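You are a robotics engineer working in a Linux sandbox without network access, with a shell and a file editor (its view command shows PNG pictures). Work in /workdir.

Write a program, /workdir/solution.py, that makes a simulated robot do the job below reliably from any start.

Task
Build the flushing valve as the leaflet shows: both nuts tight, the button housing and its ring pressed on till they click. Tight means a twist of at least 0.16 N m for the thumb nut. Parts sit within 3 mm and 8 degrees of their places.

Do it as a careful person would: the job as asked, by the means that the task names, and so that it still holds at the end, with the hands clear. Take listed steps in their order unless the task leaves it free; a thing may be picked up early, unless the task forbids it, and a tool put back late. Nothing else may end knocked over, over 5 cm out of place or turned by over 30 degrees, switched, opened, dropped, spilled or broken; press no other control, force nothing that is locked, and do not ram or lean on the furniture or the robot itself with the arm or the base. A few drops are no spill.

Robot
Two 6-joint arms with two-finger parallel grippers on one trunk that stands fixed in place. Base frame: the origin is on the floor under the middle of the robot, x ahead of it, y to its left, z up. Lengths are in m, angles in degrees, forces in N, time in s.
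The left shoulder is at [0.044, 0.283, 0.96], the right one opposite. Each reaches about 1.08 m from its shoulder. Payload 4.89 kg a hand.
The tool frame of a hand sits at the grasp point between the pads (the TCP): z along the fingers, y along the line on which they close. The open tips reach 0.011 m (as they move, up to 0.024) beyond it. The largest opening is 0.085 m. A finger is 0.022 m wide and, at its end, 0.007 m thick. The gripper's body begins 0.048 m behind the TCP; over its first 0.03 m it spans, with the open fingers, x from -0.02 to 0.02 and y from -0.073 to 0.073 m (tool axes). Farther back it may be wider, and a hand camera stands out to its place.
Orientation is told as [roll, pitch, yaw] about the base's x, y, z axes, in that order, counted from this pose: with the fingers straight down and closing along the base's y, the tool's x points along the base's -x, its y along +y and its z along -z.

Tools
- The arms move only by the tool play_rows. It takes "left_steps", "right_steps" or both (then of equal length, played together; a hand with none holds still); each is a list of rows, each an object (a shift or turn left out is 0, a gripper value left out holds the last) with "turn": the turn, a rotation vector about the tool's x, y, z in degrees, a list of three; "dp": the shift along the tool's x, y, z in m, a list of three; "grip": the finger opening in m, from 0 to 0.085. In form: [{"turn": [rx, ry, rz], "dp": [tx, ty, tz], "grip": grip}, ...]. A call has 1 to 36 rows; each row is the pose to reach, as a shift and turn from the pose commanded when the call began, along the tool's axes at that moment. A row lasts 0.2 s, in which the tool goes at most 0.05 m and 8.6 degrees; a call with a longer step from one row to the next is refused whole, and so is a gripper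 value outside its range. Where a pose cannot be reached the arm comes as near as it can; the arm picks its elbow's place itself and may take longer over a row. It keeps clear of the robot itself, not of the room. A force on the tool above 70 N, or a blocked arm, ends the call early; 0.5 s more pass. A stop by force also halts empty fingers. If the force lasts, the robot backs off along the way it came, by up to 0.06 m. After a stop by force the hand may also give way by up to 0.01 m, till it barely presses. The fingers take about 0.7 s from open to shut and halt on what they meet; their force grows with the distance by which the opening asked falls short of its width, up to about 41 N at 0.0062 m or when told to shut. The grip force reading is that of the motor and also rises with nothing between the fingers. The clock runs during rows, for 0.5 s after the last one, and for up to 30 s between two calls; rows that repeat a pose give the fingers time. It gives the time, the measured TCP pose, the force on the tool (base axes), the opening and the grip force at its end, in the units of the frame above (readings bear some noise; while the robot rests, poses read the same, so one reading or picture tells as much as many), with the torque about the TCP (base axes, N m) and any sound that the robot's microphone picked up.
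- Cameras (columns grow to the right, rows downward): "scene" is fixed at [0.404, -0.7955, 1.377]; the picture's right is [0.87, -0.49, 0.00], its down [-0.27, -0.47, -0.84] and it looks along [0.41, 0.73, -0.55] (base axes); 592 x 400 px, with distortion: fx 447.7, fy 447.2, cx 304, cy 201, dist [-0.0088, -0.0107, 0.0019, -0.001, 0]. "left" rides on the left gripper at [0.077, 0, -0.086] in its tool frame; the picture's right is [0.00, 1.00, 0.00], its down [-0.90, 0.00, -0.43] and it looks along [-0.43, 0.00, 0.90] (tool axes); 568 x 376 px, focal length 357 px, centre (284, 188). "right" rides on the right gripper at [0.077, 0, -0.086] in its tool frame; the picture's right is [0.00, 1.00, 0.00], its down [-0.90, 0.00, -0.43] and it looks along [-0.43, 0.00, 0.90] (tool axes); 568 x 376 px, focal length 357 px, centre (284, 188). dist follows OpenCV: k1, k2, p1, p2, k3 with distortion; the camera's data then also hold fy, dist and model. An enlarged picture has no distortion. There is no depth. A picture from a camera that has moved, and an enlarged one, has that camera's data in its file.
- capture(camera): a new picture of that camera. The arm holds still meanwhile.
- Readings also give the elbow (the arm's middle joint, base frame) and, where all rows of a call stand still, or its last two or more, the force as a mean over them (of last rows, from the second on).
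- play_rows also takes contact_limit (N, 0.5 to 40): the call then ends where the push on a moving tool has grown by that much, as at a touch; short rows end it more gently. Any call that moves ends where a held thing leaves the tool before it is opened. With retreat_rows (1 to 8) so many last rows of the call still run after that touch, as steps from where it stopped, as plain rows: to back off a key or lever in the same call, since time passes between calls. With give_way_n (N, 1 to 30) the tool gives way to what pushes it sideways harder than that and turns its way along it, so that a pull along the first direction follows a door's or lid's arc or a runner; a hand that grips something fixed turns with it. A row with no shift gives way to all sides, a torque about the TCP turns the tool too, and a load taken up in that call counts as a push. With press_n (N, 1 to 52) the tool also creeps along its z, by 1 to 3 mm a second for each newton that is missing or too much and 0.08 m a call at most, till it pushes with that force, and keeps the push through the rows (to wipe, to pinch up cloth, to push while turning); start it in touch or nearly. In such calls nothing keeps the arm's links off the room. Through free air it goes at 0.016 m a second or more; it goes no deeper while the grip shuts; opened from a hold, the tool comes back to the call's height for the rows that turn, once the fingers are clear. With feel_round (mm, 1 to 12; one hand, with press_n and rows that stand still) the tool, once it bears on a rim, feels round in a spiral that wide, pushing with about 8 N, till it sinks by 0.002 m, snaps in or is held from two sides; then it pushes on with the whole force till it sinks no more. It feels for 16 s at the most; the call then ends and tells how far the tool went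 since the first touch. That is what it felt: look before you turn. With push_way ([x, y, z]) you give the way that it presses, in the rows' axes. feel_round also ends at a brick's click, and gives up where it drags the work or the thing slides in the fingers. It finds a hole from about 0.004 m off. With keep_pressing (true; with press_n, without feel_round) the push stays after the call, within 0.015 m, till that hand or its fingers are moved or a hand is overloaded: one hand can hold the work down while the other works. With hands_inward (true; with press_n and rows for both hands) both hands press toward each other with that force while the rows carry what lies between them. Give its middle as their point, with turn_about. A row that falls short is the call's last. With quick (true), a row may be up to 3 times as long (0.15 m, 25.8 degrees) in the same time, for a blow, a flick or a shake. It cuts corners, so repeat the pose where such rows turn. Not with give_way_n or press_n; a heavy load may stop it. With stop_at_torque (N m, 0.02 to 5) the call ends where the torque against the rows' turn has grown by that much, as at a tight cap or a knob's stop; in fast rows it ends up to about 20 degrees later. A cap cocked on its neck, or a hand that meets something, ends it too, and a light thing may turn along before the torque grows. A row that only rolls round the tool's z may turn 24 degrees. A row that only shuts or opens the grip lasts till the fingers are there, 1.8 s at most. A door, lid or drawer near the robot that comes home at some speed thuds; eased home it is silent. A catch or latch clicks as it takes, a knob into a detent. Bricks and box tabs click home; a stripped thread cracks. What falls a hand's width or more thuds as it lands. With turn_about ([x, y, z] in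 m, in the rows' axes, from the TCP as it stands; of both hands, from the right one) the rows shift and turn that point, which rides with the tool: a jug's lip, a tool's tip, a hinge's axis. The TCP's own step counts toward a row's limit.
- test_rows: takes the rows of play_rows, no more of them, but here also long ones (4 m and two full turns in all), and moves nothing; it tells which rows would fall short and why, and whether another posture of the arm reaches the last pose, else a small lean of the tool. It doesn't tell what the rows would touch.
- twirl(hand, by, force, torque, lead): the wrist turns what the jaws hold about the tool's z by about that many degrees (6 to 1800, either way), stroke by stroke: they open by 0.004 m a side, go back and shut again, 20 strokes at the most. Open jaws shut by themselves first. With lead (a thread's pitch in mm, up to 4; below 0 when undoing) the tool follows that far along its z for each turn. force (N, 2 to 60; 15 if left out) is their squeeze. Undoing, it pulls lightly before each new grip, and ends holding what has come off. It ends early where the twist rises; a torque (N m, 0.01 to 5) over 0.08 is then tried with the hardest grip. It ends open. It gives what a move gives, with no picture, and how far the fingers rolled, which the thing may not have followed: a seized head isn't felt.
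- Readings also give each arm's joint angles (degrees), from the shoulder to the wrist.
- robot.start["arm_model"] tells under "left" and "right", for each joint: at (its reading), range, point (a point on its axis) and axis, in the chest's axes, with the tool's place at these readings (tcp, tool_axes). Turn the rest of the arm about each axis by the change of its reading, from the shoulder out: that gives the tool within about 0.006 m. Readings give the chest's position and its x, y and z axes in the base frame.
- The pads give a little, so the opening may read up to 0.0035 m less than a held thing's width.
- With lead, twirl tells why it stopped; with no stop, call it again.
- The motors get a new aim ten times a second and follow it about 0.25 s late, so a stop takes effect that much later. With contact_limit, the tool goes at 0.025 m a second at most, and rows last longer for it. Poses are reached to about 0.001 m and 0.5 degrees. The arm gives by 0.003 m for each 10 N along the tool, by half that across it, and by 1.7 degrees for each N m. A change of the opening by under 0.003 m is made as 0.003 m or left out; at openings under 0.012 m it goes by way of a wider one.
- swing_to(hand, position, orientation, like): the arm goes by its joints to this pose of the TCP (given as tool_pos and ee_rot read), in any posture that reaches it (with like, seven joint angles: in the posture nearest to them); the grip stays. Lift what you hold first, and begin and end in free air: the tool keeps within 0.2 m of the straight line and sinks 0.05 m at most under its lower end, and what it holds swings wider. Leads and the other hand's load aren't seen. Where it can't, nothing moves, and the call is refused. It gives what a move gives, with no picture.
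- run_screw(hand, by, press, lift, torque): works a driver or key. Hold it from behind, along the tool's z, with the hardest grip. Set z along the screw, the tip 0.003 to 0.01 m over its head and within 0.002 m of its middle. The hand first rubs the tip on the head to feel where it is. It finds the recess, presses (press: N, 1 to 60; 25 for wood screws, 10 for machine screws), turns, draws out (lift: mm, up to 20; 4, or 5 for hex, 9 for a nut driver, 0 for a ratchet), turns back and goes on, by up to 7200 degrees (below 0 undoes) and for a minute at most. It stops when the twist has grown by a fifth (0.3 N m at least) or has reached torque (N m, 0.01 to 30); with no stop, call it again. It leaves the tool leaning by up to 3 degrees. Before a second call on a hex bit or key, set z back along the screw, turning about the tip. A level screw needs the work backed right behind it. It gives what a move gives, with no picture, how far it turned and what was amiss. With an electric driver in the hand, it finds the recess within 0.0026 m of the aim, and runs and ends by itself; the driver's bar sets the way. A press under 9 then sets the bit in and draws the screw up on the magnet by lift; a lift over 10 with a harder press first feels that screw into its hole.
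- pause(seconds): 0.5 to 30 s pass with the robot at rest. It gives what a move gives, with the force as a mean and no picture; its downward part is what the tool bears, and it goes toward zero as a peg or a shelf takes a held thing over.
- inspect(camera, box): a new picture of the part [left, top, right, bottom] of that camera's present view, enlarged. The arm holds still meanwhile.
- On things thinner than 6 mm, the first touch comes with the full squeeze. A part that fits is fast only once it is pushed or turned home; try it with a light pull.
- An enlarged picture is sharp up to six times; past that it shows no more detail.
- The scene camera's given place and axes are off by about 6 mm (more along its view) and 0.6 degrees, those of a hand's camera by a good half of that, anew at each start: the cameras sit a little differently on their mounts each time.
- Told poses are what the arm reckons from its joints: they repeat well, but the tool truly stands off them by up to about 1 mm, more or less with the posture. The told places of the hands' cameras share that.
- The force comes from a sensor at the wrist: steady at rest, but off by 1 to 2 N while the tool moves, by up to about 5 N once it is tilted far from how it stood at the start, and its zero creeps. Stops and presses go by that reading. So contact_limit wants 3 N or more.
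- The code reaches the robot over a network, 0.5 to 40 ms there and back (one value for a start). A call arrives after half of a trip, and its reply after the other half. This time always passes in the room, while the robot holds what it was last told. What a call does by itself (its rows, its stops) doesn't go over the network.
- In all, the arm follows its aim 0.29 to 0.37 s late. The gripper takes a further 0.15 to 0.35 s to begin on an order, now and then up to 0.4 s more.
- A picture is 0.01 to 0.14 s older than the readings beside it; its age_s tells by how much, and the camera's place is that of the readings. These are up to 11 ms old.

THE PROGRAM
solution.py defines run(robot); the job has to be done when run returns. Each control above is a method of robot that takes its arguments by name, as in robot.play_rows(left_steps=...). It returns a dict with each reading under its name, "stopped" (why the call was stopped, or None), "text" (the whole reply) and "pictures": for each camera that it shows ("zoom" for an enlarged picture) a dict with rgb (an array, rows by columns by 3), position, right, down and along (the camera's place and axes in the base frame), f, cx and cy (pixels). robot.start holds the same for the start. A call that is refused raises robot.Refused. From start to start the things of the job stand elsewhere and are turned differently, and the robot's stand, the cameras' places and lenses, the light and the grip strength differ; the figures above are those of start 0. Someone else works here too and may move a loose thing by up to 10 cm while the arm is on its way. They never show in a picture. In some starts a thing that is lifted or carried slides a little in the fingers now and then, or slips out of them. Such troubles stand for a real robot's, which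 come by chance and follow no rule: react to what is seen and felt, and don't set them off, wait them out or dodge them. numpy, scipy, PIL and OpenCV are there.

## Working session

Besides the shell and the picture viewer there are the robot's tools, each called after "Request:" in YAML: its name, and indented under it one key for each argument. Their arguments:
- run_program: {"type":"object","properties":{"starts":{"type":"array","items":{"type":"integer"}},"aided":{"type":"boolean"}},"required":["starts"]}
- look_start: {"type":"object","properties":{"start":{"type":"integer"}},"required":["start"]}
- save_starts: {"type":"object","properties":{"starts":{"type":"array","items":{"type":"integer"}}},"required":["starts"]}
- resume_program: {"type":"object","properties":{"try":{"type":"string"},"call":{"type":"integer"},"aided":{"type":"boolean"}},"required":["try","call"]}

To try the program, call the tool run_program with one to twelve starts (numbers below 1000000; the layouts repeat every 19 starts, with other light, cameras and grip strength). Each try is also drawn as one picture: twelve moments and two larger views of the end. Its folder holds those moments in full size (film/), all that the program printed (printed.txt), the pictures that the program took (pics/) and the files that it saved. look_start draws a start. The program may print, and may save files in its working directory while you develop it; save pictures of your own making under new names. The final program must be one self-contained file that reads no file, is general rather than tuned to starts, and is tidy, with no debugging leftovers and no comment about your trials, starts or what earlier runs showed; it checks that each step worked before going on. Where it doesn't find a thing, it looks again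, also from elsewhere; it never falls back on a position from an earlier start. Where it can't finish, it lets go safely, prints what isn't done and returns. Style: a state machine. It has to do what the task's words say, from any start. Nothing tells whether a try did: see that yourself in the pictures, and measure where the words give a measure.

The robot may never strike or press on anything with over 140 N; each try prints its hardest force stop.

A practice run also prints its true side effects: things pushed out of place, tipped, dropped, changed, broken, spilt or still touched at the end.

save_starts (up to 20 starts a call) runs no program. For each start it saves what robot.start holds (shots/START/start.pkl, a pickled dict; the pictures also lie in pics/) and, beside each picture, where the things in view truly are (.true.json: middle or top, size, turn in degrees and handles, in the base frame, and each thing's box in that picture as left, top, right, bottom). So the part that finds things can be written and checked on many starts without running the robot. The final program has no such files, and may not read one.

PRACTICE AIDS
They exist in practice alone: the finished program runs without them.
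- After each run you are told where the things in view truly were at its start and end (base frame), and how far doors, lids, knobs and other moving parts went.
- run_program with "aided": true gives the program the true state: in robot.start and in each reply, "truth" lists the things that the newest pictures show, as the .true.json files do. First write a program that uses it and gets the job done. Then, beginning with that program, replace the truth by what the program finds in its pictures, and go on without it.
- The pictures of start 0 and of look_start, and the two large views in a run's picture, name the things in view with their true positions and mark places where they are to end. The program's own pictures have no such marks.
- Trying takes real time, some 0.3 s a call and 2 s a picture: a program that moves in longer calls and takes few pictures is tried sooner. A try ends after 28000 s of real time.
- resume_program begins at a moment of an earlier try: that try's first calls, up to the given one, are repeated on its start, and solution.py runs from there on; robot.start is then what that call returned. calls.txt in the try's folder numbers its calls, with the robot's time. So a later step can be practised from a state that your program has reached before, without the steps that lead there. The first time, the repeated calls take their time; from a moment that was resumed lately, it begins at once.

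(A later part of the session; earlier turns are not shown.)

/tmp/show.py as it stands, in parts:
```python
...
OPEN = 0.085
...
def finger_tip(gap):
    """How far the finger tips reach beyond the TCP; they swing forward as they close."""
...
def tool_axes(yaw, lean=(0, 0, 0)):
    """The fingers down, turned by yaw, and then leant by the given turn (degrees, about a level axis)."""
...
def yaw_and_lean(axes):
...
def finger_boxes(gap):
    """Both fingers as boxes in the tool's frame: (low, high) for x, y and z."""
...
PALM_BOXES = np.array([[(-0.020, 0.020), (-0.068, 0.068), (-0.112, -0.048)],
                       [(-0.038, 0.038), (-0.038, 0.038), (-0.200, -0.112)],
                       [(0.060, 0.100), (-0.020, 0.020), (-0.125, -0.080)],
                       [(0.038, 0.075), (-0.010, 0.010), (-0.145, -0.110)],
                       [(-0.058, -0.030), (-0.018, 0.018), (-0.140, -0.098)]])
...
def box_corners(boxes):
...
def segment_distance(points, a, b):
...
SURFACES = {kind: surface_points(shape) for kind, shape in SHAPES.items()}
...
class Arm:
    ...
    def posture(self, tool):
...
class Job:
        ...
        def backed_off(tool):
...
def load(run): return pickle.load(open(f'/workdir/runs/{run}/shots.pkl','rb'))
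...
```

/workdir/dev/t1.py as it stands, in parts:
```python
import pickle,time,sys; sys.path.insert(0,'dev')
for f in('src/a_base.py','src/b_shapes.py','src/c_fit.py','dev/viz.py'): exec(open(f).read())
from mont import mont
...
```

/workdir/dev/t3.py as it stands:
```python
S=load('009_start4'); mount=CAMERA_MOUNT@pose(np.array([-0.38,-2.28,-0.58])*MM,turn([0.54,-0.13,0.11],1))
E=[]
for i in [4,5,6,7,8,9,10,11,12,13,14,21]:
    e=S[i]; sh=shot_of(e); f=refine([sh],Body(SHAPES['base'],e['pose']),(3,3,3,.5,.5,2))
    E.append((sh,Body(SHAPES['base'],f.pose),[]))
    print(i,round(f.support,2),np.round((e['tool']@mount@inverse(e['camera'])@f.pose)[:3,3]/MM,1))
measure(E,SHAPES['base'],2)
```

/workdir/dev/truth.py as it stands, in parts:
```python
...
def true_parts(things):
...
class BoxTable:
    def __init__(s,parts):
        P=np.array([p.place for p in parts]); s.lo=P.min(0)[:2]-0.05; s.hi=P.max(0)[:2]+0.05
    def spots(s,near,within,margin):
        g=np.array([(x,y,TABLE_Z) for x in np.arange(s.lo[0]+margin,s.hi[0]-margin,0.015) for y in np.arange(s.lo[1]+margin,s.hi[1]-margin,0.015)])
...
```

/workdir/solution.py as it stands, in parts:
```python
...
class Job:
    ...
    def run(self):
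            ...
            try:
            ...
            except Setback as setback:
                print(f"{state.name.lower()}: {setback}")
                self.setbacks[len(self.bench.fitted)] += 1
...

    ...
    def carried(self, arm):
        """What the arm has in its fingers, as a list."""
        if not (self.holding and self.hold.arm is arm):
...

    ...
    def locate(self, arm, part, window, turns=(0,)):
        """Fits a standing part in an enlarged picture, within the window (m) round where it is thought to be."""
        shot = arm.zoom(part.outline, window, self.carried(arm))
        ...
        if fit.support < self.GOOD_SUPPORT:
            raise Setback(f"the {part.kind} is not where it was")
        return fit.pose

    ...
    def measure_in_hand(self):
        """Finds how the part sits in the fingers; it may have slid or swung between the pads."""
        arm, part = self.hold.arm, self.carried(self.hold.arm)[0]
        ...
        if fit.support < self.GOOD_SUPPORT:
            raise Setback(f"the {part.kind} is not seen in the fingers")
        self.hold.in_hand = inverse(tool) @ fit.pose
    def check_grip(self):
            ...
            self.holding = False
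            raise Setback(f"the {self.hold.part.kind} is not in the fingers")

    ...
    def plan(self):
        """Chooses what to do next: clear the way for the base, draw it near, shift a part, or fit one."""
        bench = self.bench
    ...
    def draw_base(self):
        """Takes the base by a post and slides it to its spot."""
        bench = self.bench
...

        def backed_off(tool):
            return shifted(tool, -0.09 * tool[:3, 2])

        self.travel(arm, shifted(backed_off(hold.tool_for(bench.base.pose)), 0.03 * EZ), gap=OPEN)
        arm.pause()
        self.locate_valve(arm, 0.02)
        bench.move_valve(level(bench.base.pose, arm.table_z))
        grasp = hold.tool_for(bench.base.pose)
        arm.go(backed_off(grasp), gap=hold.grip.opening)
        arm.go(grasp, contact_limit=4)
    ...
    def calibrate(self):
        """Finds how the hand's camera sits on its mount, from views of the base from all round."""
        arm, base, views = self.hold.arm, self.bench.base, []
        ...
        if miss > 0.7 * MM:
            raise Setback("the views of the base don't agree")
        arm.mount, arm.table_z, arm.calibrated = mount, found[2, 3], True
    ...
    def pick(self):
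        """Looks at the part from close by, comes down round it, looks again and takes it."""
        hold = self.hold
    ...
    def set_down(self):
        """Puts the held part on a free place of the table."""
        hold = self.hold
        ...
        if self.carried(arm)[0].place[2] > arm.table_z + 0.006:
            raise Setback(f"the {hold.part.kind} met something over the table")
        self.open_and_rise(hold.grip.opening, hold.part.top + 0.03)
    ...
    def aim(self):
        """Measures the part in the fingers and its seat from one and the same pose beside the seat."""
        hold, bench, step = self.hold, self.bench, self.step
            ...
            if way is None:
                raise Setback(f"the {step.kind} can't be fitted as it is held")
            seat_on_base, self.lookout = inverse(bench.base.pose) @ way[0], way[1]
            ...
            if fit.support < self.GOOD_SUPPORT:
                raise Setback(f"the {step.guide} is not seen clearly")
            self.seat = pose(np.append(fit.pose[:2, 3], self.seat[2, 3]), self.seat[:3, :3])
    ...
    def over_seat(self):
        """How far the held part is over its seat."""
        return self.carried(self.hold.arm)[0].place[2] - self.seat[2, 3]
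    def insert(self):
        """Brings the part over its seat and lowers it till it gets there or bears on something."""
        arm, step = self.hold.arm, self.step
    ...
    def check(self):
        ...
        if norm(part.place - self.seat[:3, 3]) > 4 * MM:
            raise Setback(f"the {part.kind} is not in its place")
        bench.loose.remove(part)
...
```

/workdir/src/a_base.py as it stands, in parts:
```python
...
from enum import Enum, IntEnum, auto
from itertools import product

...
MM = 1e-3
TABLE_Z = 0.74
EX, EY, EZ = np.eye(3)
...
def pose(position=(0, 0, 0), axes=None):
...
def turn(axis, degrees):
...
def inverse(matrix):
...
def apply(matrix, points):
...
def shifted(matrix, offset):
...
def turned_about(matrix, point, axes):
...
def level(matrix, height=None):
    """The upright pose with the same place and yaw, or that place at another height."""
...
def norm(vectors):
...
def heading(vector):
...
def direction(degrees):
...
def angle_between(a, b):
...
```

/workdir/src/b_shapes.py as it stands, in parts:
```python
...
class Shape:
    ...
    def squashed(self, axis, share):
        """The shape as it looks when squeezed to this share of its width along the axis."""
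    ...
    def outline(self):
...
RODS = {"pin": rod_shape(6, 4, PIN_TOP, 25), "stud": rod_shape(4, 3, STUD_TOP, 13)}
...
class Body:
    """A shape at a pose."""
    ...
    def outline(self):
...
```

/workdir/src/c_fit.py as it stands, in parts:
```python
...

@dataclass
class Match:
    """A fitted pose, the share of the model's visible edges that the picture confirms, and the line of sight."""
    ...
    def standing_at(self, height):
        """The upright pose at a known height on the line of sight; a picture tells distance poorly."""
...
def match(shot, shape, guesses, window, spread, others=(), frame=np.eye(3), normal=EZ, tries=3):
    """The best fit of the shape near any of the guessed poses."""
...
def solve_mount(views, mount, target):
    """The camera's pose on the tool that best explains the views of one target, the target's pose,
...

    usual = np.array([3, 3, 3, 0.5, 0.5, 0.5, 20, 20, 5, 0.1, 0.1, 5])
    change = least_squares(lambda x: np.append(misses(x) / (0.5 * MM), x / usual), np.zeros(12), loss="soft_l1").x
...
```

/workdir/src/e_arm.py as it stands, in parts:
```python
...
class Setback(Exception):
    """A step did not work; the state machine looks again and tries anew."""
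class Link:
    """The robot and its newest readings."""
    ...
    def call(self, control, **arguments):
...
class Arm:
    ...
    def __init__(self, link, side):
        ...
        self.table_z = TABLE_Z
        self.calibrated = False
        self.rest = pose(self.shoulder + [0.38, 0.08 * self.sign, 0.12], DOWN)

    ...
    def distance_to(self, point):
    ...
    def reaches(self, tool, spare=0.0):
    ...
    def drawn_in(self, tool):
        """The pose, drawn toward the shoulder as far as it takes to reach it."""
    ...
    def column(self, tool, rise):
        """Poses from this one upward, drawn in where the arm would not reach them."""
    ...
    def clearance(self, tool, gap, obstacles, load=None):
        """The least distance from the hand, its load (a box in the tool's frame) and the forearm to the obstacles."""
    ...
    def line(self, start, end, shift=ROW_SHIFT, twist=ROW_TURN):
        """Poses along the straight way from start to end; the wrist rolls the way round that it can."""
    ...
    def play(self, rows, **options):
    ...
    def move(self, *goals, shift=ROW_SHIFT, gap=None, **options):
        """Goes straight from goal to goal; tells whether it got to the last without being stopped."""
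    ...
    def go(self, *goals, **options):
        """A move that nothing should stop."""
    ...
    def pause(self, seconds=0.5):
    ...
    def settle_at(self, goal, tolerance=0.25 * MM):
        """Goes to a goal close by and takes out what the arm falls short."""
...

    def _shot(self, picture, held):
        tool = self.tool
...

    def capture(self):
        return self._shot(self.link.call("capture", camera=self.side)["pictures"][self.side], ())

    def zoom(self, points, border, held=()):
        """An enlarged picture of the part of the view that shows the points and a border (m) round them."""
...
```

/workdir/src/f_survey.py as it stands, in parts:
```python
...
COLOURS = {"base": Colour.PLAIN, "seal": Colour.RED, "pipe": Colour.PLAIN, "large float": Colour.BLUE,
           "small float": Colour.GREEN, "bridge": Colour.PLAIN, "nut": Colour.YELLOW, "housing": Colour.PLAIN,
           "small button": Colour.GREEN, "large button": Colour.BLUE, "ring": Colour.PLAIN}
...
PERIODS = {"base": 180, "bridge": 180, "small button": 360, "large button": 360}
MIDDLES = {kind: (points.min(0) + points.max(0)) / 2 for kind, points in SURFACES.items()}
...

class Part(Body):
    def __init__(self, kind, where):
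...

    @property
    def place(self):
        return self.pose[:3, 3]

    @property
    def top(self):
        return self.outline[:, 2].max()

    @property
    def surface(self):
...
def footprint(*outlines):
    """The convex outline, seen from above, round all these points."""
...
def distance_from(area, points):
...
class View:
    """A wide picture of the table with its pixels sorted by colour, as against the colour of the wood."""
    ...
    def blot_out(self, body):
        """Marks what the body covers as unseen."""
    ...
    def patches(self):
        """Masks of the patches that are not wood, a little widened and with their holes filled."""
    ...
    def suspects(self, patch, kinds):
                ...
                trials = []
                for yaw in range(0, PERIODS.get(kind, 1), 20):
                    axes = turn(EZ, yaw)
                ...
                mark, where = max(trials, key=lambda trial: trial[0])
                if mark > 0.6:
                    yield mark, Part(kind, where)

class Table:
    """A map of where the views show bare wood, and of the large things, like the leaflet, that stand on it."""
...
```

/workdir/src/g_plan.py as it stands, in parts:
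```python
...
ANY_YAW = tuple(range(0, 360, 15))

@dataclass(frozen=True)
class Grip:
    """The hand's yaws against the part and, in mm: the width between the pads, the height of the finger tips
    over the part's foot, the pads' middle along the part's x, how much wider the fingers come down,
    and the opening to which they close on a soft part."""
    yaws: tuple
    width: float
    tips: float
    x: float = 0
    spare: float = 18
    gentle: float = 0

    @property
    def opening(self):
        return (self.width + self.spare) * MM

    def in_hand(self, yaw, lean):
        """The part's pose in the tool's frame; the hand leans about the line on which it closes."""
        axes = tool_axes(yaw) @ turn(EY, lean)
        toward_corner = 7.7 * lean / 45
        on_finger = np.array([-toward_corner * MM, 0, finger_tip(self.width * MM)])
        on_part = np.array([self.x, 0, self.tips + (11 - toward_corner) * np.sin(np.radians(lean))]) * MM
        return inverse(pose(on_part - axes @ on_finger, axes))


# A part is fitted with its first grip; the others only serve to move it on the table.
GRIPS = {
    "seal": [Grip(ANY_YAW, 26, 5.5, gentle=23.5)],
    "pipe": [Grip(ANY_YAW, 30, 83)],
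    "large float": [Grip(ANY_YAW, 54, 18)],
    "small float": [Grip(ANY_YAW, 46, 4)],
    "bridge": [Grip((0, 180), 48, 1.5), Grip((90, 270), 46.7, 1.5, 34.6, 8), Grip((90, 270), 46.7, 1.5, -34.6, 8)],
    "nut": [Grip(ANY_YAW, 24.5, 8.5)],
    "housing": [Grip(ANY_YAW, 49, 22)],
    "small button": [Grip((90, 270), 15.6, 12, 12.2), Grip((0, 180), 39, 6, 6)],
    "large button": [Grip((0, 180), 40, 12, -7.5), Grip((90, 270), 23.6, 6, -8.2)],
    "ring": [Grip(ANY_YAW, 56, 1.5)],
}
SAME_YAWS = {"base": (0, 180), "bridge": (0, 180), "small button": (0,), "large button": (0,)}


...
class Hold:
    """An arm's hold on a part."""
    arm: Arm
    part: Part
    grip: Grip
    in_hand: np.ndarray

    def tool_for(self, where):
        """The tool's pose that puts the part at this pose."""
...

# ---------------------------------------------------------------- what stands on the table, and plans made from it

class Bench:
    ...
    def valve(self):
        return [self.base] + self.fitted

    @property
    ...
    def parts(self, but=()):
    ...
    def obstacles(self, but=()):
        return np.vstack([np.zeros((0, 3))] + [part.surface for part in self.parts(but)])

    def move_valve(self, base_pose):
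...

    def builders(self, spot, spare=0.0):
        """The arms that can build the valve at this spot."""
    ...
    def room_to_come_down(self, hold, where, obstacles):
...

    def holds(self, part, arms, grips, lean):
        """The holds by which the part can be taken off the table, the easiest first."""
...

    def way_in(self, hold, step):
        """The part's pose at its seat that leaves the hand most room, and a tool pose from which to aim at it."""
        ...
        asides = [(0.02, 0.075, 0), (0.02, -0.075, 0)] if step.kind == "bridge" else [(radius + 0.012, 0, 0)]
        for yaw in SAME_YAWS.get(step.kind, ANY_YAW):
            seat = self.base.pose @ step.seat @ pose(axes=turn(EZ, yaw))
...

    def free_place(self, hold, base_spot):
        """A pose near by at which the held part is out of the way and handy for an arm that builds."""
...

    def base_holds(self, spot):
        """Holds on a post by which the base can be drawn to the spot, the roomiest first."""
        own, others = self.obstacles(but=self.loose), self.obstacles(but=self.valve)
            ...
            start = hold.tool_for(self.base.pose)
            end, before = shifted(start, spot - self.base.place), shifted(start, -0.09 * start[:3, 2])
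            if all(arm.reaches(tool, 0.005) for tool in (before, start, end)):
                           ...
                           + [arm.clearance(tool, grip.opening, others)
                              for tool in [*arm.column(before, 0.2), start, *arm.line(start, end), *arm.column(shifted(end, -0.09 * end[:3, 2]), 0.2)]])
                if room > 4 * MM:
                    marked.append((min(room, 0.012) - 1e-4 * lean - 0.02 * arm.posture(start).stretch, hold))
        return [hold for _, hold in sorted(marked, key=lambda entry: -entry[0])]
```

```bash
cd /workdir; python3 - <<'E'
def sub(f,a,b):
    s=open(f).read(); assert s.count(a)==1,(f,a,s.count(a)); open(f,'w').write(s.replace(a,b))
def between(f,a,b,new):
    s=open(f).read(); i=s.index(a); j=s.index(b,i); open(f,'w').write(s[:i]+new+s[j:])
f='src/f_survey.py'
sub(f,"for yaw in range(0, PERIODS.get(kind, 1), 20):","for yaw in all_turns(kind, 18):")
sub(f,"if mark > 0.6:\n                    yield mark, Part(kind, where)","if mark > 0.6:\n                    yield Part(kind, where)")
sub(f,'''class Part(Body):''','''def all_turns(kind, count):
    return np.arange(count) * PERIODS[kind] / count if kind in PERIODS else (0,)


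class Part(Body):''')
sub(f,'''    @property
    def surface(self):
        return apply(self.pose, SURFACES[self.kind])
''','''    @property
    def surface(self):
        return apply(self.pose, SURFACES[self.kind])

    def find(self, shot, window, turns, others):
        """The best fit of the standing part within the window (m) and these turns of where it is thought to be."""
        guesses = [turned_about(self.pose, apply(self.pose, MIDDLES[self.kind]), turn(EZ, angle)) for angle in turns]
        return match(shot, self.shape, guesses, window, (5, 5, 3, 0.4, 0.4, 5 if self.kind in PERIODS else 0.1), others)
''')
f='src/g_plan.py'
sub(f,'''SAME_YAWS = {"base": (0, 180), "bridge": (0, 180), "small button": (0,), "large button": (0,)}
''','')
sub(f,'Grip((90, 270), 15.6, 12, 12.2)','Grip((90, 270), 15.4, 12, 12.2)')
sub(f,'Grip((0, 180), 40, 12, -7.5), Grip((90, 270), 23.6, 6, -8.2)','Grip((0, 180), 39.8, 12, -7), Grip((90, 270), 23.4, 6, -8.2)')
between(f,'@dataclass(frozen=True)\nclass Step','@dataclass\nclass Hold','''@dataclass(frozen=True)
class Step:
    """A part, what it is aimed at and, in mm in the base's frame: the height at which its foot meets that,
    the height and the x of its seat, how far over the seat it is let go, by how much it keeps aside (x)
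    down to which height, and, if it has to click, the gap and the height at which the finger tips press it."""
    kind: str
    guide: str
    entry: float
    z: float
    x: float = 0
    drop: float = 0
    aside: tuple = None
    press: tuple = None

    @property
    def seat(self):
        return pose(np.array([self.x, 0, self.z]) * MM)


STEPS = [
    Step("seal", "pin", 82, 30),
    Step("pipe", "pin", 82, 44),
    Step("large float", "pipe", 157, 56, drop=20),
    Step("small float", "pipe", 157, 90),
    Step("bridge", "base", 159, 135),
    Step("nut", "stud", 159, 145, x=45),
    Step("nut", "stud", 159, 145, x=-45),
    Step("housing", "pipe", 157, 145, press=(0, 171)),
    Step("small button", "housing", 181, 171, x=0.4, aside=(-3.5, 173.5)),
    Step("large button", "housing", 195, 171, x=-0.2, aside=(-1.5, 185)),
    Step("ring", "housing", 195, 170, press=(44, 185)),
]


''')
sub(f,'''    grip: Grip
    in_hand: np.ndarray
''','''    grip: Grip
    in_hand: np.ndarray
    misjudged: np.ndarray = 0
''')
sub(f,'''"""An arm's hold on a part."""''','''"""An arm's hold on a part: its pose in the tool's frame, and by how much the camera misjudges its place there."""''')
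sub(f,'''        return [self.base] + self.fitted
''','''        return [self.base] + self.fitted if self.base else []
''')
sub(f,'''        return np.vstack([np.zeros((0, 3))] + [part.surface for part in self.parts(but)])
''','''        return np.vstack([self.table.obstacles] + [part.surface for part in self.parts(but)])
''')
between(f,'    def holds(self, part','    def way_in(','''    def holds(self, part, where, arms, grip, lean):
        """The holds by which the part can be taken off the table at this pose, the easiest first."""
        obstacles = self.obstacles(but=[part])
        holds = [Hold(arm, part, grip, grip.in_hand(yaw, lean)) for arm in arms for yaw in grip.yaws]
        marks = [self.ease(hold, where, obstacles) for hold in holds]
        return [holds[i] for i in sorted((i for i, mark in enumerate(marks) if mark is not None), key=lambda i: -marks[i])]

    def hold_to_fit(self, part, where, base_spot, step=None):
        """An upright hold by which an arm that builds can take the part, and carry it to this step's seat."""
        holds = self.holds(part, where, self.builders(base_spot), GRIPS[part.kind][0], 0)
        return next((hold for hold in holds if step is None or self.way_in(hold, step)), None)

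    def hold_to_shift(self, part, base_spot, step=None):
        """A hold that leans as little as may be and a pose to which it can shift the part, if there are any."""
        for grip, lean in product(GRIPS[part.kind], self.LEANS):
            for hold in self.holds(part, part.pose, self.arms, grip, lean)[:4]:
                where = self.free_place(hold, base_spot, step)
                if where is not None:
                    return hold, where
        return None

    def neighbours(self, part):
        near = [other for other in self.loose if other is not part and norm(other.place - part.place) < 0.13]
        return sorted(near, key=lambda other: norm(other.place - part.place))

''')
sub(f,"for yaw in SAME_YAWS.get(step.kind, ANY_YAW):","for yaw in range(0, 360, PERIODS.get(step.kind, 15)):")
between(f,'    def free_place(','    def base_holds(','''    def free_place(self, hold, base_spot, step=None):
        """A pose near by at which the held part is out of the way and handy for an arm that builds."""
        part, builders = hold.part, self.builders(base_spot)
        radius = norm(part.shape.outline[:, :2]).max()
        areas = [(footprint(other.outline), 0.03) for other in self.loose if other is not part]
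        areas += [(self.base_way(base_spot), 0.03), (footprint(self.base.outline + base_spot - self.base.place), 0.05)]
        areas += [(footprint(part.place[None] + np.eye(3) * MM), 0.03 - radius)]
        obstacles = self.obstacles(but=[part])
        spots = (spot for spot in self.table.spots(part.place, 0.6, margin=radius + 0.03)
                 if any(arm.distance_to(spot) < self.PICK_RADIUS - 0.02 for arm in builders)
                 and hold.arm.distance_to(spot) < max(self.PICK_RADIUS, hold.arm.distance_to(part.place))
                 and all(distance_from(area, spot[None]) > radius + margin for area, margin in areas))
        for spot, yaw in product(islice(spots, 0, 200, 7), (0, 30, -30, 60, -60, 90, -90)):
            where = pose(spot, turn(EZ, heading(part.pose[:3, 0]) + yaw))
            if self.room_to_come_down(hold, where, obstacles) > 0.012 and self.hold_to_fit(part, where, base_spot, step):
                return where
        return None

''')
sub('src/a_base.py','from itertools import product','from itertools import islice, product')
f='src/e_arm.py'
sub(f,"        self.calibrated = False\n","        self.calibrated_from = np.inf\n")
sub(f,'''    def capture(self):
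        return self._shot(self.link.call("capture", camera=self.side)["pictures"][self.side], ())
''','''    def capture(self, held=()):
        return self._shot(self.link.call("capture", camera=self.side)["pictures"][self.side], held)
''')
sub(f,'''    def _shot(self''','''    def push(self, force):
        """Presses along the fingers; tells whether something clicked."""
        heard = str(self.play([{}] * 12, press_n=force).get("heard"))
        return "snap" in heard or "click" in heard

    def _shot(self''')
sub('src/c_fit.py',"[3, 3, 3, 0.5, 0.5, 0.5, 20, 20, 5, 0.1, 0.1, 5]","[3, 3, 3, 0.5, 0.5, 0.5, 20, 20, 2, 0.1, 0.1, 5]")
E
cat > src/h_job.py <<'E'


# ---------------------------------------------------------------- the state machine

class State(Enum):
    SURVEY = auto()
    PLAN = auto()
    CALIBRATE = auto()
    DRAW_BASE = auto()
    PICK = auto()
    SET_DOWN = auto()
    AIM = auto()
    INSERT = auto()
    TIGHTEN = auto()
    PRESS = auto()
    CHECK = auto()
    RECOVER = auto()
    FINISH = auto()


class Job:
    SETBACKS_PER_STEP = 6
    GOOD_SUPPORT = 0.5
    SURVEY_HEIGHT = 1.10
    # Where the left hand looks from (x, y, yaw), in two rounds; the right hand mirrors it.
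    SURVEY_ROUNDS = (((0.62, 0.45, 0), (0.80, 0.45, 0), (0.80, 0.14, 0), (0.62, 0.14, 0)),
                     ((0.55, 0.60, 0), (0.85, 0.55, -40), (0.84, 0.30, -50), (0.72, 0.02, 0), (0.55, 0.28, 0)))
    # The hand's roll, the camera's distance and the hand's lean for the views of the base.
    CALIBRATION_VIEWS = ((0, 0.25, 0), (0, 0.30, -15), (-70, 0.33, 0), (-140, 0.25, 0), (-70, 0.27, 25),
                         (0, 0.33, 0), (70, 0.27, 25), (140, 0.32, 0), (70, 0.25, 0))
    NUT_TORQUE, NUT_PITCH = 0.22, 1.25

    def __init__(self, robot):
        self.link = Link(robot)
        self.arms = [Arm(self.link, side) for side in ("left", "right")]
        self.bench = Bench(self.arms)
        self.setbacks = Counter()
        self.base_spot = None
        self.hold, self.holding = None, False
        self.set_down_at, self.seat, self.jams = None, None, 0

    @property
    def step(self):
        return STEPS[len(self.bench.fitted)]

    def run(self, state=State.SURVEY):
        while state:
            try:
                state = getattr(self, state.name.lower())()
            except Setback as setback:
                print(f"{state.name.lower()}: {setback}")
                self.setbacks[len(self.bench.fitted)] += 1
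                worn_out = self.setbacks[len(self.bench.fitted)] > self.SETBACKS_PER_STEP
                state = None if state is State.FINISH else State.FINISH if worn_out else State.RECOVER

    # ---- moving and looking

    def carried(self, arm):
        """What the arm has in its fingers, as a list."""
        if not (self.holding and self.hold.arm is arm):
            return []
        self.hold.part.pose = arm.tool @ self.hold.in_hand
        return [self.hold.part]

    def travel(self, arm, goal, gap=None):
        """Rises over all that stands near the way, crosses, comes down to the goal and comes to rest."""
        for other in self.arms:
            if other is not arm and goal is not arm.rest and norm((other.tool - other.rest)[:3, 3]) > 0.02:
                self.travel(other, other.rest)
        start, carried = arm.tool, self.carried(arm)
        points = np.vstack([box_corners(finger_boxes(arm.gap if gap is None else min(gap, arm.gap))), box_corners(PALM_BOXES)]
                           + [apply(self.hold.in_hand, part.shape.outline) for part in carried])
        hang = max(-(points @ tool[2, :3]).min() for tool in (start, goal))
        flat = np.array([1, 1, 0])
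        tops = [part.top for part in self.bench.parts(but=carried)
                if segment_distance(part.outline * flat, start[:3, 3] * flat, goal[:3, 3] * flat + 1e-6) < 0.2]
        height = max(tops + [arm.table_z + 0.04]) + 0.016 + hang
        up, down = (arm.column(tool, max(0, height - tool[2, 3])) for tool in (start, goal))
        across = [arm.drawn_in(tool) for tool in arm.line(up[-1], down[-1], 0.12, 22)]
        if gap is not None and up[-1][2, 3] > start[2, 3] + 0.005:
            arm.go(*up[1:])
            up = []
        arm.go(*up[1:], *across, *down[-2::-1], shift=0.03 if carried else arm.ROW_SHIFT, gap=None if carried else gap)
        arm.pause()

    def locate(self, arm, part, window, turns=(0,)):
        """Fits a standing part in an enlarged picture, within the window (m) round where it is thought to be."""
        carried = self.carried(arm)
        fit = part.find(arm.zoom(part.outline, window, carried), window, turns, self.bench.parts(but=[part, *carried]))
        if fit.support < self.GOOD_SUPPORT:
            raise Setback(f"the {part.kind} is not where it was")
        return fit

    def locate_valve(self, arm, window, turns=(0, 2, -2)):
        self.bench.move_valve(self.locate(arm, self.bench.base, window, turns).standing_at(arm.table_z))

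    def identify(self, arm, view, wanted, known):
        """Yields the wanted parts that the view shows, each confirmed by its edges in an enlarged picture."""
        tried = set()
        while patches := [patch for patch in view.patches() if patch.tobytes() not in tried]:
            for patch in patches:
                tried.add(patch.tobytes())
                suspects = list(view.suspects(patch, +wanted))
                if suspects:
                    shot = arm.zoom(np.vstack([part.outline for part in suspects]), 0.02, self.carried(arm))
                    fits = [part.find(shot, 0.02, all_turns(part.kind, 60), known) for part in suspects]
                    part, fit = max(zip(suspects, fits), key=lambda pair: pair[1].support)
                    if fit.support > self.GOOD_SUPPORT + 0.1:
                        part.pose = fit.standing_at(arm.table_z)
                        yield part

    def measure_in_hand(self):
        """Finds how the part sits in the fingers; it may have slid or swung between the pads."""
        hold, arm = self.hold, self.hold.arm
        part, tool = self.carried(arm)[0], arm.tool
        spread = (2, 0.7, 2, 0.7, 5, 3 if part.kind in PERIODS else 0.1)
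        shot = arm.zoom(part.outline, 0.008)
        shape = part.shape
        if hold.grip.gentle:
            shape = shape.squashed(hold.in_hand[1, :3], min(1, (arm.gap / MM + 0.5) / hold.grip.width))
        pinch = apply(tool, EZ * (finger_tip(arm.gap) - 0.005))
        seen = shifted(hold.in_hand, hold.misjudged)
        for slides, swings in (((0,), (0,)), ((0, 0.004, 0.008), (0, 8, -8, 16, -16, 25, -25))):
            guesses = [shifted(turned_about(tool @ seen, pinch, turn(tool[:3, 1], angle)), -slide * EZ)
                       for slide in slides for angle in swings]
            fit = match(shot, shape, guesses, 0.008, spread, frame=tool[:3, :3], tries=len(guesses) // 3 + 1)
            if fit.support > 0.7:
                break
        if fit.support < self.GOOD_SUPPORT:
            raise Setback(f"the {part.kind} is not seen in the fingers")
        hold.in_hand = shifted(inverse(tool) @ fit.pose, -hold.misjudged)

    def grips(self):
        """Whether the fingers stand as far apart as the part is wide."""
        return -5.5 * MM < self.hold.arm.gap - self.hold.grip.width * MM < 1.5 * MM

    def check_grip(self):
        if not self.grips():
            self.holding = False
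            raise Setback(f"the {self.hold.part.kind} is not in the fingers")

    def let_go(self, spare, height):
        """Opens by this much (mm) and rises till the finger tips are over this height."""
        arm, gap = self.hold.arm, (self.hold.grip.width + spare) * MM
        self.carried(arm)
        arm.grip(gap)
        self.holding = False
        lowest = apply(arm.tool, box_corners(finger_boxes(gap)))[:, 2].min()
        arm.go(*arm.column(arm.tool, max(0.003, height - lowest))[1:], shift=0.02)

    def over_seat(self):
        """How far the held part is over its seat."""
        return self.carried(self.hold.arm)[0].place[2] - self.seat[2, 3]

    # ---- the states

    def survey(self):
        """Looks over the table from above till the base and all loose parts are found."""
        bench, held = self.bench, [self.hold.part] * self.holding
        wanted = Counter(["base"] + [step.kind for step in STEPS[len(bench.fitted):]]) - Counter(part.kind for part in held)
        found, views = [], []
        for stations in self.SURVEY_ROUNDS:
            for arm, (x, y, yaw) in product(self.arms, stations):
                self.travel(arm, arm.drawn_in(pose((x, arm.sign * y, self.SURVEY_HEIGHT), tool_axes(arm.sign * yaw))), OPEN)
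                views.append(view := View(arm.capture(self.carried(arm))))
                for part in found:
                    view.blot_out(part)
                for part in self.identify(arm, view, wanted, found):
                    wanted[part.kind] -= 1
                    for new in bench.set_base(part) if part.kind == "base" else [part]:
                        found.append(new)
                        view.blot_out(new)
            if not +wanted:
                bench.loose = [part for part in found if part not in bench.valve] + held
                bench.table, self.base_spot = Table(views, found), None
                return State.PLAN
        raise Setback(f"not found on the table: {', '.join(+wanted)}")

    def plan(self):
        """Chooses what to do next: clear the way for the base, draw it near, shift a part, or fit one."""
        bench = self.bench
        if len(bench.fitted) == len(STEPS):
            return State.FINISH
        if self.base_spot is None:
            self.base_spot = bench.base.place if bench.fitted and bench.builders(bench.base.place) else bench.base_spot()
        base_is_there = norm((self.base_spot - bench.base.place)[:2]) < 0.015 and bench.builders(bench.base.place)
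        if base_is_there:
            self.base_spot = bench.base.place
        if self.holding:
            return self.plan_for_held_part(base_is_there)
        self.set_down_at, self.jams, step = None, 0, self.step if base_is_there else None
        if base_is_there:
            to_shift = [part for part in bench.loose if part.kind == step.kind]
            self.hold = first(bench.hold_to_fit(part, part.pose, self.base_spot, step) for part in to_shift)
            if self.hold:
                return self.with_true_camera(State.PICK)
        elif not (to_shift := bench.in_the_way(self.base_spot)):
            self.hold = bench.base_hold(self.base_spot)
            if self.hold:
                return self.with_true_camera(State.DRAW_BASE)
            to_shift = bench.neighbours(bench.base)
        shift = (first(bench.hold_to_shift(part, self.base_spot, step) for part in to_shift)
                 or first(bench.hold_to_shift(other, self.base_spot) for part in to_shift for other in bench.neighbours(part)))
        if not shift:
            raise Setback("no hand gets at the next part")
        self.hold, self.set_down_at = shift
        return self.with_true_camera(State.PICK)

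    def plan_for_held_part(self, base_is_there):
        hold, bench = self.hold, self.bench
        if base_is_there and self.set_down_at is None and self.jams < 3 and bench.way_in(hold, self.step):
            return State.AIM
        self.set_down_at = bench.free_place(hold, self.base_spot)
        if self.set_down_at is None:
            raise Setback(f"there is no free place for the {hold.part.kind}")
        return State.SET_DOWN

    def with_true_camera(self, state):
        """That state, unless the hand's camera is yet to be calibrated, or can now be from nearer by."""
        arm = self.hold.arm
        can_do_better = arm.calibrated_from > Bench.BUILD_RADIUS >= arm.distance_to(self.bench.base.place)
        return State.CALIBRATE if arm.calibrated_from == np.inf or can_do_better else state

    def calibrate(self):
        """Finds how the hand's camera sits on its mount, from views of the base from all round."""
        arm, bench, views = self.hold.arm, self.bench, []
        middle, ahead = apply(bench.base.pose, 0.07 * EZ), heading(bench.base.place - arm.shoulder)
        distance_to_base, obstacles = arm.distance_to(bench.base.place), bench.obstacles()
        for roll, distance, lean in self.CALIBRATION_VIEWS:
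            axes = tool_axes(ahead + roll) @ turn(EY, lean) @ arm.mount[:3, :3]
            tool = pose(middle - distance * axes[:, 2], axes) @ inverse(arm.mount)
            tools = [turned_about(tool, middle, turn(direction(ahead - 90), tip)) for tip in range(0, 51, 10)]
            tools = [shifted(tool, max(0, bench.valve_top + 0.035 - tool[2, 3]) * EZ) for tool in tools]
            for tool in [tool for tool in tools if arm.reaches(tool, 0.004) and arm.clearance(tool, OPEN, obstacles) > 0.015][:1]:
                self.travel(arm, tool, OPEN)
                fit = self.locate(arm, bench.base, 0.015, (0, 2, -2))
                views.append((arm.tool, inverse(arm.tool @ arm.mount) @ fit.pose))
                bench.move_valve(level(fit.pose))
        if len(views) >= 4:
            mount, found, miss = solve_mount(views, arm.mount, level(bench.base.pose, arm.table_z))
            if miss > 0.9 * MM:
                raise Setback("the views of the base don't agree")
            arm.mount, arm.table_z = mount, found[2, 3]
            bench.move_valve(level(found))
        arm.calibrated_from = distance_to_base
        return State.PLAN

    def draw_base(self):
        """Takes the base by a post and slides it to its spot."""
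        bench, hold, arm = self.bench, self.hold, self.hold.arm
        self.travel(arm, shifted(backed_off(hold.tool_for(bench.base.pose)), 0.03 * EZ), OPEN)
        self.locate_valve(arm, 0.02)
        grasp = hold.tool_for(bench.base.pose)
        arm.go(backed_off(grasp), gap=hold.grip.opening)
        arm.go(grasp, contact_limit=4)
        arm.grip(0)
        gripped, start = self.grips(), arm.tool
        slid = gripped and arm.move(shifted(start, (self.base_spot - bench.base.place) * [1, 1, 0]), contact_limit=25)
        bench.move_valve(shifted(bench.base.pose, (arm.tool - start)[:3, 3] * [1, 1, 0]))
        arm.grip(hold.grip.opening)
        arm.go(backed_off(arm.tool), shift=0.02)
        arm.go(shifted(arm.tool, 0.03 * EZ), gap=OPEN)
        arm.pause()
        if not slid:
            raise Setback("the base did not come along")
        self.locate_valve(arm, 0.02, np.arange(-15, 16, 3))
        return State.PLAN

    def pick(self):
        """Looks at the part from close by, comes down round it, looks again and takes it."""
        hold = self.hold
        arm, part = hold.arm, hold.part
        over = part.top - part.place[2] - hold.grip.tips * MM
        self.travel(arm, arm.drawn_in(shifted(hold.tool_for(part.pose), (over + 0.035) * EZ)), hold.grip.opening)
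        part.pose = self.locate(arm, part, 0.02, (0, 8, -8) if part.kind in PERIODS else (0,)).standing_at(arm.table_z)
        arm.go(shifted(hold.tool_for(part.pose), (over + 0.006) * EZ))
        arm.go(hold.tool_for(part.pose), contact_limit=5)
        fit = self.locate(arm, part, 0.005)
        part.pose = fit.standing_at(arm.table_z)
        arm.settle_at(hold.tool_for(part.pose))
        hold.in_hand, hold.misjudged = inverse(arm.tool) @ part.pose, (fit.pose[:3, 3] - part.place) @ arm.tool[:3, :3]
        arm.grip(hold.grip.gentle * MM)
        self.holding = True
        self.check_grip()
        arm.go(arm.drawn_in(shifted(arm.tool, 0.02 * EZ)), shift=0.01)
        self.check_grip()
        return State.AIM if self.set_down_at is None else State.SET_DOWN

    def set_down(self):
        """Puts the held part on a free place of the table."""
        hold = self.hold
        arm, place = hold.arm, level(self.set_down_at, hold.arm.table_z)
        self.travel(arm, arm.drawn_in(shifted(hold.tool_for(place), 0.04 * EZ)))
        self.check_grip()
        self.measure_in_hand()
        there = hold.tool_for(place)
        arm.move(shifted(there, 0.015 * EZ), shifted(there, -0.003 * EZ), shift=0.003, contact_limit=4)
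        if self.carried(arm)[0].place[2] > arm.table_z + 0.006:
            raise Setback(f"the {hold.part.kind} met something over the table")
        self.let_go(hold.grip.spare, hold.part.top + 0.03)
        arm.pause()
        hold.part.pose = self.locate(arm, hold.part, 0.01).standing_at(arm.table_z)
        return State.PLAN

    def aim(self):
        """Measures the part in the fingers and its seat from one and the same pose beside the seat."""
        hold, bench, step, arm = self.hold, self.bench, self.step, self.hold.arm
        for _ in range(3):
            way = bench.way_in(hold, step)
            if way is None:
                raise Setback(f"the {step.kind} can't be fitted as it is held")
            seat_on_base, lookout = inverse(bench.base.pose) @ way[0], way[1]
            self.travel(arm, lookout)
            self.check_grip()
            self.measure_in_hand()
            self.locate_valve(arm, 0.012)
            if angle_between(self.carried(arm)[0].pose[:3, 2], EZ) < 2:
                break
        self.seat, guide = bench.base.pose @ seat_on_base, bench.guide(step)
        if guide is not bench.base:
            shot = arm.zoom(guide.outline[guide.outline[:, 2] > guide.outline[:, 2].max() - 0.02], 0.006, self.carried(arm))
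            fit = match(shot, guide.shape, [guide.pose], 0.002, (1, 1, 1, 0.05, 0.05, 0.1),
                        [part for part in bench.fitted if part is not guide])
            if fit.support < self.GOOD_SUPPORT:
                raise Setback(f"the {step.guide} is not seen clearly")
            self.seat = shifted(self.seat, (fit.standing_at(guide.pose[2, 3]) - bench.nominal(step))[:3, 3] * [1, 1, 0])
        return State.INSERT

    def insert(self):
        """Brings the part over its seat and lowers it till it gets there or bears on something."""
        arm, step = self.hold.arm, self.step
        seated = self.hold.tool_for(self.seat)
        aside, in_line_at = step.aside or (0, step.entry)

        def at(height, x=0.0):
            return shifted(seated, self.bench.base.pose[:3, :3] @ [x, 0, height - step.z] * MM)

        arm.go(at(step.z + (arm.tool - seated)[2, 3] / MM, aside), shift=0.015)
        if arm.move(at(step.entry + 3, aside), contact_limit=5):
            arm.settle_at(at(step.entry + 3, aside))
            arm.move(at(in_line_at, aside), at(in_line_at), at(step.z + (step.drop or -2)), shift=0.003, contact_limit=5)
        self.check_grip()
        started = {"nut": 11, "housing": 10, "ring": 9}.get(step.kind, step.drop + 2)
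        if self.over_seat() > started * MM:
            self.jams += 1
            print(f"insert: the {step.kind} caught on its way in")
            if self.jams < 3:
                return State.AIM
            raise Setback(f"the {step.kind} does not go in")
        if step.kind == "nut":
            return State.TIGHTEN
        return State.PRESS if step.press else State.CHECK

    def tighten(self):
        """Runs the nut down its stud till the wrist feels the torque."""
        for _ in range(4):
            reply = self.link.call("twirl", hand=self.hold.arm.side, by=1800, force=15, torque=self.NUT_TORQUE, lead=self.NUT_PITCH)
            self.holding = False
            if "torque" in (reply["stopped"] or ""):
                return State.CHECK
        raise Setback("the nut does not get tight")

    def press(self):
        """Pushes the part on in the fingers and, if that isn't enough, with the finger tips, till it clicks."""
        hold, arm, (gap, height) = self.hold, self.hold.arm, self.step.press
        if arm.push(20):
            return State.CHECK
        height = arm.table_z + height * MM
        self.let_go(8, height + 0.024)
        arm.grip(gap * MM)
        tips_on_part = pose(np.append(self.seat[:2, 3], height + finger_tip(gap * MM)), tool_axes(yaw_and_lean(arm.tool[:3, :3])[0]))
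        arm.settle_at(shifted(tips_on_part, (arm.tool - tips_on_part)[2, 3] * EZ))
        arm.move(tips_on_part, shift=0.004, contact_limit=5)
        clicked = arm.push(50) or arm.push(52)
        arm.go(shifted(tips_on_part, 0.03 * EZ), shift=0.01)
        if not clicked:
            raise Setback(f"the {hold.part.kind} did not click")
        return State.CHECK

    def check(self):
        """Lets go, and looks whether the part sits in its place."""
        bench, arm, part = self.bench, self.hold.arm, self.hold.part
        height = max(bench.valve_top, self.seat[2, 3] + part.shape.outline[:, 2].max()) + 0.025
        self.let_go(8, height)
        part.pose = self.seat
        arm.go(shifted(arm.tool, 0.005 * EZ), gap=OPEN)
        arm.pause()
        fit = self.locate(arm, part, 0.003)
        part.pose = fit.standing_at(self.seat[2, 3])
        if norm(part.place - self.seat[:3, 3]) > 2.5 * MM or abs(fit.pose[2, 3] - self.seat[2, 3]) > 6 * MM:
            raise Setback(f"the {part.kind} is not in its place")
        bench.loose.remove(part)
        bench.fitted.append(part)
        return State.PLAN

    def recover(self):
        """Gets the hand clear and finds out whether it still holds its part, before all is surveyed anew."""
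        if self.hold:
            arm = self.hold.arm
            self.holding = self.holding and self.grips()
            if not self.holding:
                arm.grip(max(arm.gap, self.hold.grip.opening) if arm.gap > 5 * MM else arm.gap)
            arm.go(*arm.column(arm.tool, max(0.003, self.SURVEY_HEIGHT - 0.05 - arm.tool[2, 3]))[1:], shift=0.02)
            if self.holding and self.hold.grip.gentle:
                arm.pause()
                view, part = View(arm.capture()), self.carried(arm)[0]
                self.holding = (view.at(view.colours, part.surface) == COLOURS[part.kind]).mean() > 0.15
        return State.SURVEY

    def finish(self):
        """Tells what isn't done, puts down what is still held, and draws both hands back."""
        if undone := [step.kind for step in STEPS[len(self.bench.fitted):]]:
            print("Not done:", ", ".join(undone))
        for arm in self.arms:
            self.travel(arm, arm.rest)
        return None


def run(robot):
    Job(robot).run()
E
python3 - <<'E'
def sub(f,a,b):
    s=open(f).read(); assert s.count(a)==1,(f,a,s.count(a)); open(f,'w').write(s.replace(a,b))
f='/workdir/src/g_plan.py'
sub(f,'''    def builders(self''','''    def set_base(self, found):
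        """Puts the valve where the base was found, the same way round as before; gives its parts."""
        self.base = self.base or found
        flipped = found.pose[:3, 0] @ self.base.pose[:3, 0] < 0
        self.move_valve(found.pose @ pose(axes=turn(EZ, 180 * flipped)))
        return self.valve

    def nominal(self, step):
        """Where the step's guide stands if it is dead in line with the base."""
        return self.base.pose @ pose(step.x * MM * EX * (step.guide == "stud"))

    def guide(self, step):
        """The body at which the part of this step is aimed."""
        if step.guide in RODS:
            return Body(RODS[step.guide], self.nominal(step))
        return next(part for part in self.valve if part.kind == step.guide)

    def builders(self''')
sub(f,'''    def base_holds(self, spot):
        """Holds on a post by which the base can be drawn to the spot, the roomiest first."""''','''    def base_hold(self, spot):
        """The roomiest hold on a post by which the base can be drawn to the spot, if there is one."""''')
sub(f,"shifted(start, -0.09 * start[:3, 2])","backed_off(start)")
sub(f,"shifted(end, -0.09 * end[:3, 2])","backed_off(end)")
sub(f,"return [hold for _, hold in sorted(marked, key=lambda entry: -entry[0])]","return max(marked, key=lambda entry: entry[0])[1] if marked else None")
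sub(f,'''# ---------------------------------------------------------------- what stands''','''def backed_off(tool):
    return shifted(tool, -0.09 * tool[:3, 2])


def first(options):
    return next(filter(None, options), None)


# ---------------------------------------------------------------- what stands''')
sub(f,"norm(other.place - part.place) < 0.13]","distance_from(footprint(part.outline), other.outline) < 0.08]")
E
sed -i 's/SAME_YAWS/PERIODS/' dev/truth.py
python3 - <<'E'
f='/workdir/dev/truth.py'; s=open(f).read()
s=s.replace("P.max(0)[:2]+0.05\n","P.max(0)[:2]+0.05; s.lo=np.minimum(s.lo,(0.64,-0.6)); s.hi=np.maximum(s.hi,(1.08,0.6))\n        s.obstacles=np.array([(max(1.10,s.hi[0]+0.01),y,TABLE_Z+z) for y in np.arange(-0.25,0.25,0.01) for z in np.arange(0.01,0.3,0.02)])\n")
open(f,'w').write(s)
E
cat > dev/t2.py <<'E'
import pickle,json,glob,sys,time
class FakeRobot:
    Refused=RuntimeError
    def __init__(s,k): s.start=pickle.load(open(f'/workdir/shots/{k}/start.pkl','rb'))
def layout(k):
    seen=[]
    for f in glob.glob(f'/workdir/shots/{k}/pics/*.true.json'):
        for t in json.load(open(f))['things']:
            if not any(t['name']==u['name'] and t['centre']==u['centre'] for u in seen): seen.append(t)
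    return true_parts(seen)
def dry(k,parts=None):
    j=Job(FakeRobot(k)); b=j.bench
    P=parts or layout(k); b.base=[p for p in P if p.kind=='base'][0]; b.loose=[p for p in P if p.kind!='base']; b.table=BoxTable(P)
    log=[f'n={len(P)}']; slow=0
    def lean(h): return int(round(angle_between(h.in_hand[:3,2],-EZ)))
    try:
        for _ in range(40):
            t0=time.time(); st=j.plan(); h=j.hold; slow=max(slow,time.time()-t0)
            if st is State.FINISH: break
            if st is State.CALIBRATE: h.arm.calibrated_from=h.arm.distance_to(b.base.place); log.append(f'cal {h.arm.side[0]}{h.arm.calibrated_from:.2f}')
            elif st is State.DRAW_BASE: log.append(f'drag {h.arm.side[0]}{lean(h)} {np.round((j.base_spot-b.base.place)[:2]*100)}'); b.move_valve(shifted(b.base.pose,j.base_spot-b.base.place))
            elif j.set_down_at is not None:
                p=h.part; log.append(f'{p.kind}:{h.arm.side[0]}{lean(h)} g{GRIPS[p.kind].index(h.grip)} {norm(j.set_down_at[:3,3]-p.place)*100:.0f}cm'); p.pose=j.set_down_at
            else: seat,_=b.way_in(h,j.step); b.loose.remove(h.part); h.part.pose=seat; b.fitted.append(h.part)
        else: log.append('LOOP')
    except Setback as e: log.append(f'SETBACK {j.step.kind} {e}')
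    print(k,'; '.join(log),f'{slow:.1f}s',flush=True)
if __name__=='__main__':
    for k in eval(sys.argv[1]): dry(k)
E
cat src/*.py dev/truth.py dev/t2.py > /tmp/t2.py; (python3 /tmp/t2.py 'range(0,19,2)' > /tmp/o1 2>&1 & python3 /tmp/t2.py 'range(1,19,2)' > /tmp/o2 2>&1; wait); sort -n /tmp/o1 /tmp/o2
```

```text
0 n=12; cal l0.86; pipe:l0 g0 17cm; large float:l0 g0 26cm; drag l45 [-15. -15.]; cal l0.78; cal r0.83 3.1s
1 n=12; cal l0.95; seal:l0 g0 20cm; cal r0.80; small float:r15 g0 7cm; SETBACK large button no hand gets at the next part 1.0s
2 n=12; cal l1.00; pipe:l0 g0 8cm; large button:l0 g0 15cm; cal r0.97; drag r60 [-16.   4.]; cal r0.83; cal l0.83 2.4s
3 n=12; cal r0.82; cal l0.93; pipe:l15 g0 15cm; large float:l0 g0 9cm; bridge:r15 g0 27cm; housing:r15 g0 17cm; small button:r15 g0 7cm 0.9s
4 n=12; cal l1.04; drag l60 [-8. -7.]; seal:l0 g0 14cm; cal r0.83 2.4s
5 n=12; cal r0.86; drag r60 [-2. -2.]; cal r0.84; large float:r15 g0 7cm 1.8s
6 n=12; cal r0.84; pipe:r0 g0 14cm; small button:r0 g0 13cm; drag r60 [-9.  3.]; cal l0.84; large button:l30 g0 11cm 4.0s
7 n=12; cal l0.97; small float:l0 g0 22cm; cal r0.91; nut:r0 g0 7cm; drag r60 [-13.   5.]; cal l0.84; pipe:l15 g0 5cm; cal r0.82 3.9s
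8 n=12; cal l0.91; small button:l0 g0 10cm; cal r0.94; nut:r0 g0 4cm; drag l60 [-11.  -2.]; cal l0.82; pipe:l15 g0 4cm; cal r0.84; bridge:r15 g0 20cm 3.2s
9 n=12; cal r0.84; cal l1.00; pipe:l45 g0 27cm 0.9s
10 n=12; cal l0.85; seal:l0 g0 6cm; cal r0.71; pipe:l30 g0 20cm; small float:l0 g0 14cm 1.2s
11 n=12; cal l0.89; small button:l0 g0 16cm; drag l60 [-12.   1.]; cal l0.78; cal r0.83 3.7s
12 n=12; cal l0.76; seal:l15 g0 5cm; cal r0.79; bridge:r30 g1 11cm; small button:r15 g0 8cm 1.2s
13 n=12; cal r0.81; drag r60 [-7.  1.]; cal l0.83; bridge:r15 g0 5cm; nut:l30 g0 14cm; nut:r45 g0 15cm 3.5s
14 n=12; cal l0.92; drag l60 [-14.   1.]; cal l0.79; cal r0.83; small button:r15 g0 4cm 3.1s
15 n=12; cal l0.84; pipe:l30 g0 14cm; bridge:l45 g1 24cm; cal r0.96; housing:r0 g0 6cm 1.1s
16 n=12; cal r0.89; drag r60 [-4. -6.]; cal r0.83; cal l1.01; pipe:l0 g0 14cm; bridge:r0 g2 6cm 2.3s
17 n=12; cal l1.05; seal:l0 g0 10cm; pipe:l15 g0 17cm; cal r0.92; drag r60 [-15.  16.]; cal l0.84; cal r0.84; nut:l15 g0 10cm; small button:r0 g0 3cm 2.3s
18 n=12; cal r0.93; drag r60 [-8. -7.]; cal r0.83; cal l0.94; large float:l0 g0 14cm 2.6s
```

```bash
cd /workdir; cat > /tmp/d1.py <<'E'
j=Job(FakeRobot(1)); b=j.bench; P=layout(1); b.base=[p for p in P if p.kind=='base'][0]; b.loose=[p for p in P if p.kind=='large button']; b.table=BoxTable(P)
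p=b.loose[0]; print(p.place,heading(p.pose[:3,0]),b.base.place,heading(b.base.pose[:3,0]),[a.distance_to(p.place) for a in j.arms], distance_from(footprint(b.base.outline),p.outline))
for g in GRIPS[p.kind]:
  for lean in (0,15,30,45,60):
    print(g.yaws,lean,[(a.side[0],y,round(a.posture(h.tool_for(p.pose)).stretch,3),round(a.posture(h.tool_for(p.pose)).roll),round(b.room_to_come_down(h,p.pose,b.obstacles([p]))*1000)) for a in j.arms for y in g.yaws for h in [Hold(a,p,g,g.in_hand(y,lean))]])
E
(cat src/*.py dev/truth.py; sed '/^if __name__/,$d' dev/t2.py; cat /tmp/d1.py) > /tmp/t3.py; python3 /tmp/t3.py | sed 's/np.float64//g'
```

```text
[ 0.93518862 -0.11962032  0.74      ] 40.99999999999999 [ 0.811 -0.158  0.74 ] 103.0 [(1.0281231878472508), (0.9253340794397268)] 0.05175133880073426
(0, 180) 0 [('l', 0, (0.919), 66, -1000), ('l', 180, (0.919), -114, -1000), ('r', 0, (0.811), 31, -1000), ('r', 180, (0.811), -149, -1000)]
(0, 180) 15 [('l', 0, (0.942), 61, -1000), ('l', 180, (0.901), -112, -1000), ('r', 0, (0.877), 28, -1000), ('r', 180, (0.751), -148, 33)]
(0, 180) 30 [('l', 0, (0.968), 56, -1000), ('l', 180, (0.889), -110, -1000), ('r', 0, (0.944), 24, -1000), ('r', 180, (0.7), -148, -6)]
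(0, 180) 45 [('l', 0, (0.998), 47, -1000), ('l', 180, (0.883), -110, -1000), ('r', 0, (1.008), 19, -1000), ('r', 180, (0.668), -151, -41)]
(0, 180) 60 [('l', 0, (1.033), 36, -1000), ('l', 180, (0.887), -113, -1000), ('r', 0, (1.068), 13, -1000), ('r', 180, (0.66), -157, -31)]
(90, 270) 0 [('l', 90, (0.918), 156, -1000), ('l', 270, (0.918), -24, -1000), ('r', 90, (0.81), 121, -1000), ('r', 270, (0.81), -59, -1000)]
(90, 270) 15 [('l', 90, (0.856), 155, -1000), ('l', 270, (0.987), -22, -1000), ('r', 90, (0.786), 118, 27), ('r', 270, (0.839), -55, -1000)]
(90, 270) 30 [('l', 90, (0.805), 155, 14), ('l', 270, (1.056), -19, -1000), ('r', 90, (0.769), 116, 8), ('r', 270, (0.872), -49, -1000)]
(90, 270) 45 [('l', 90, (0.771), 158, 13), ('l', 270, (1.122), -15, -1000), ('r', 90, (0.762), 117, -20), ('r', 270, (0.909), -40, -1000)]
(90, 270) 60 [('l', 90, (0.761), 163, 6), ('l', 270, (1.184), -10, -1000), ('r', 90, (0.768), 122, -20), ('r', 270, (0.95), -29, -1000)]
```

```bash
cd /workdir; cat > /tmp/d1.py <<'E'
j=Job(FakeRobot(1)); b=j.bench; P=layout(1); b.base=[p for p in P if p.kind=='base'][0]; b.loose=[p for p in P if p.kind in('large button','ring')]; b.table=BoxTable(P)
b.fitted=[Part(s.kind,b.base.pose@s.seat) for s in STEPS[:9]]
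p=[p for p in b.loose if p.kind=='large button'][0]; g=GRIPS[p.kind][0]; a=j.arms[1]; st=STEPS[9]
for y in g.yaws:
    h=Hold(a,p,g,g.in_hand(y,0)); t=h.tool_for(b.base.pose@st.seat); print(y,a.posture(t).roll,a.posture(t).stretch,a.clearance(t,0.0478,b.obstacles([p])),b.way_in(h,st) is not None)
for g in GRIPS[p.kind]:
  for lean in b.LEANS:
    for h in b.holds(p,p.pose,j.arms,g,lean): print(g.yaws,lean,h.arm.side,b.free_place(h,b.base.place) is not None,b.free_place(h,b.base.place,st) is not None)
E
(cat src/*.py dev/truth.py; sed '/^if __name__/,$d' dev/t2.py; cat /tmp/d1.py) > /tmp/t3.py; python3 /tmp/t3.py | sed 's/np.float64//g'
```

```text
0 93.98475797829065 0.7202472307594827 0.0039990806177094 True
180 -86.01524202170938 0.7202472307594827 0.0039990806177094 True
```

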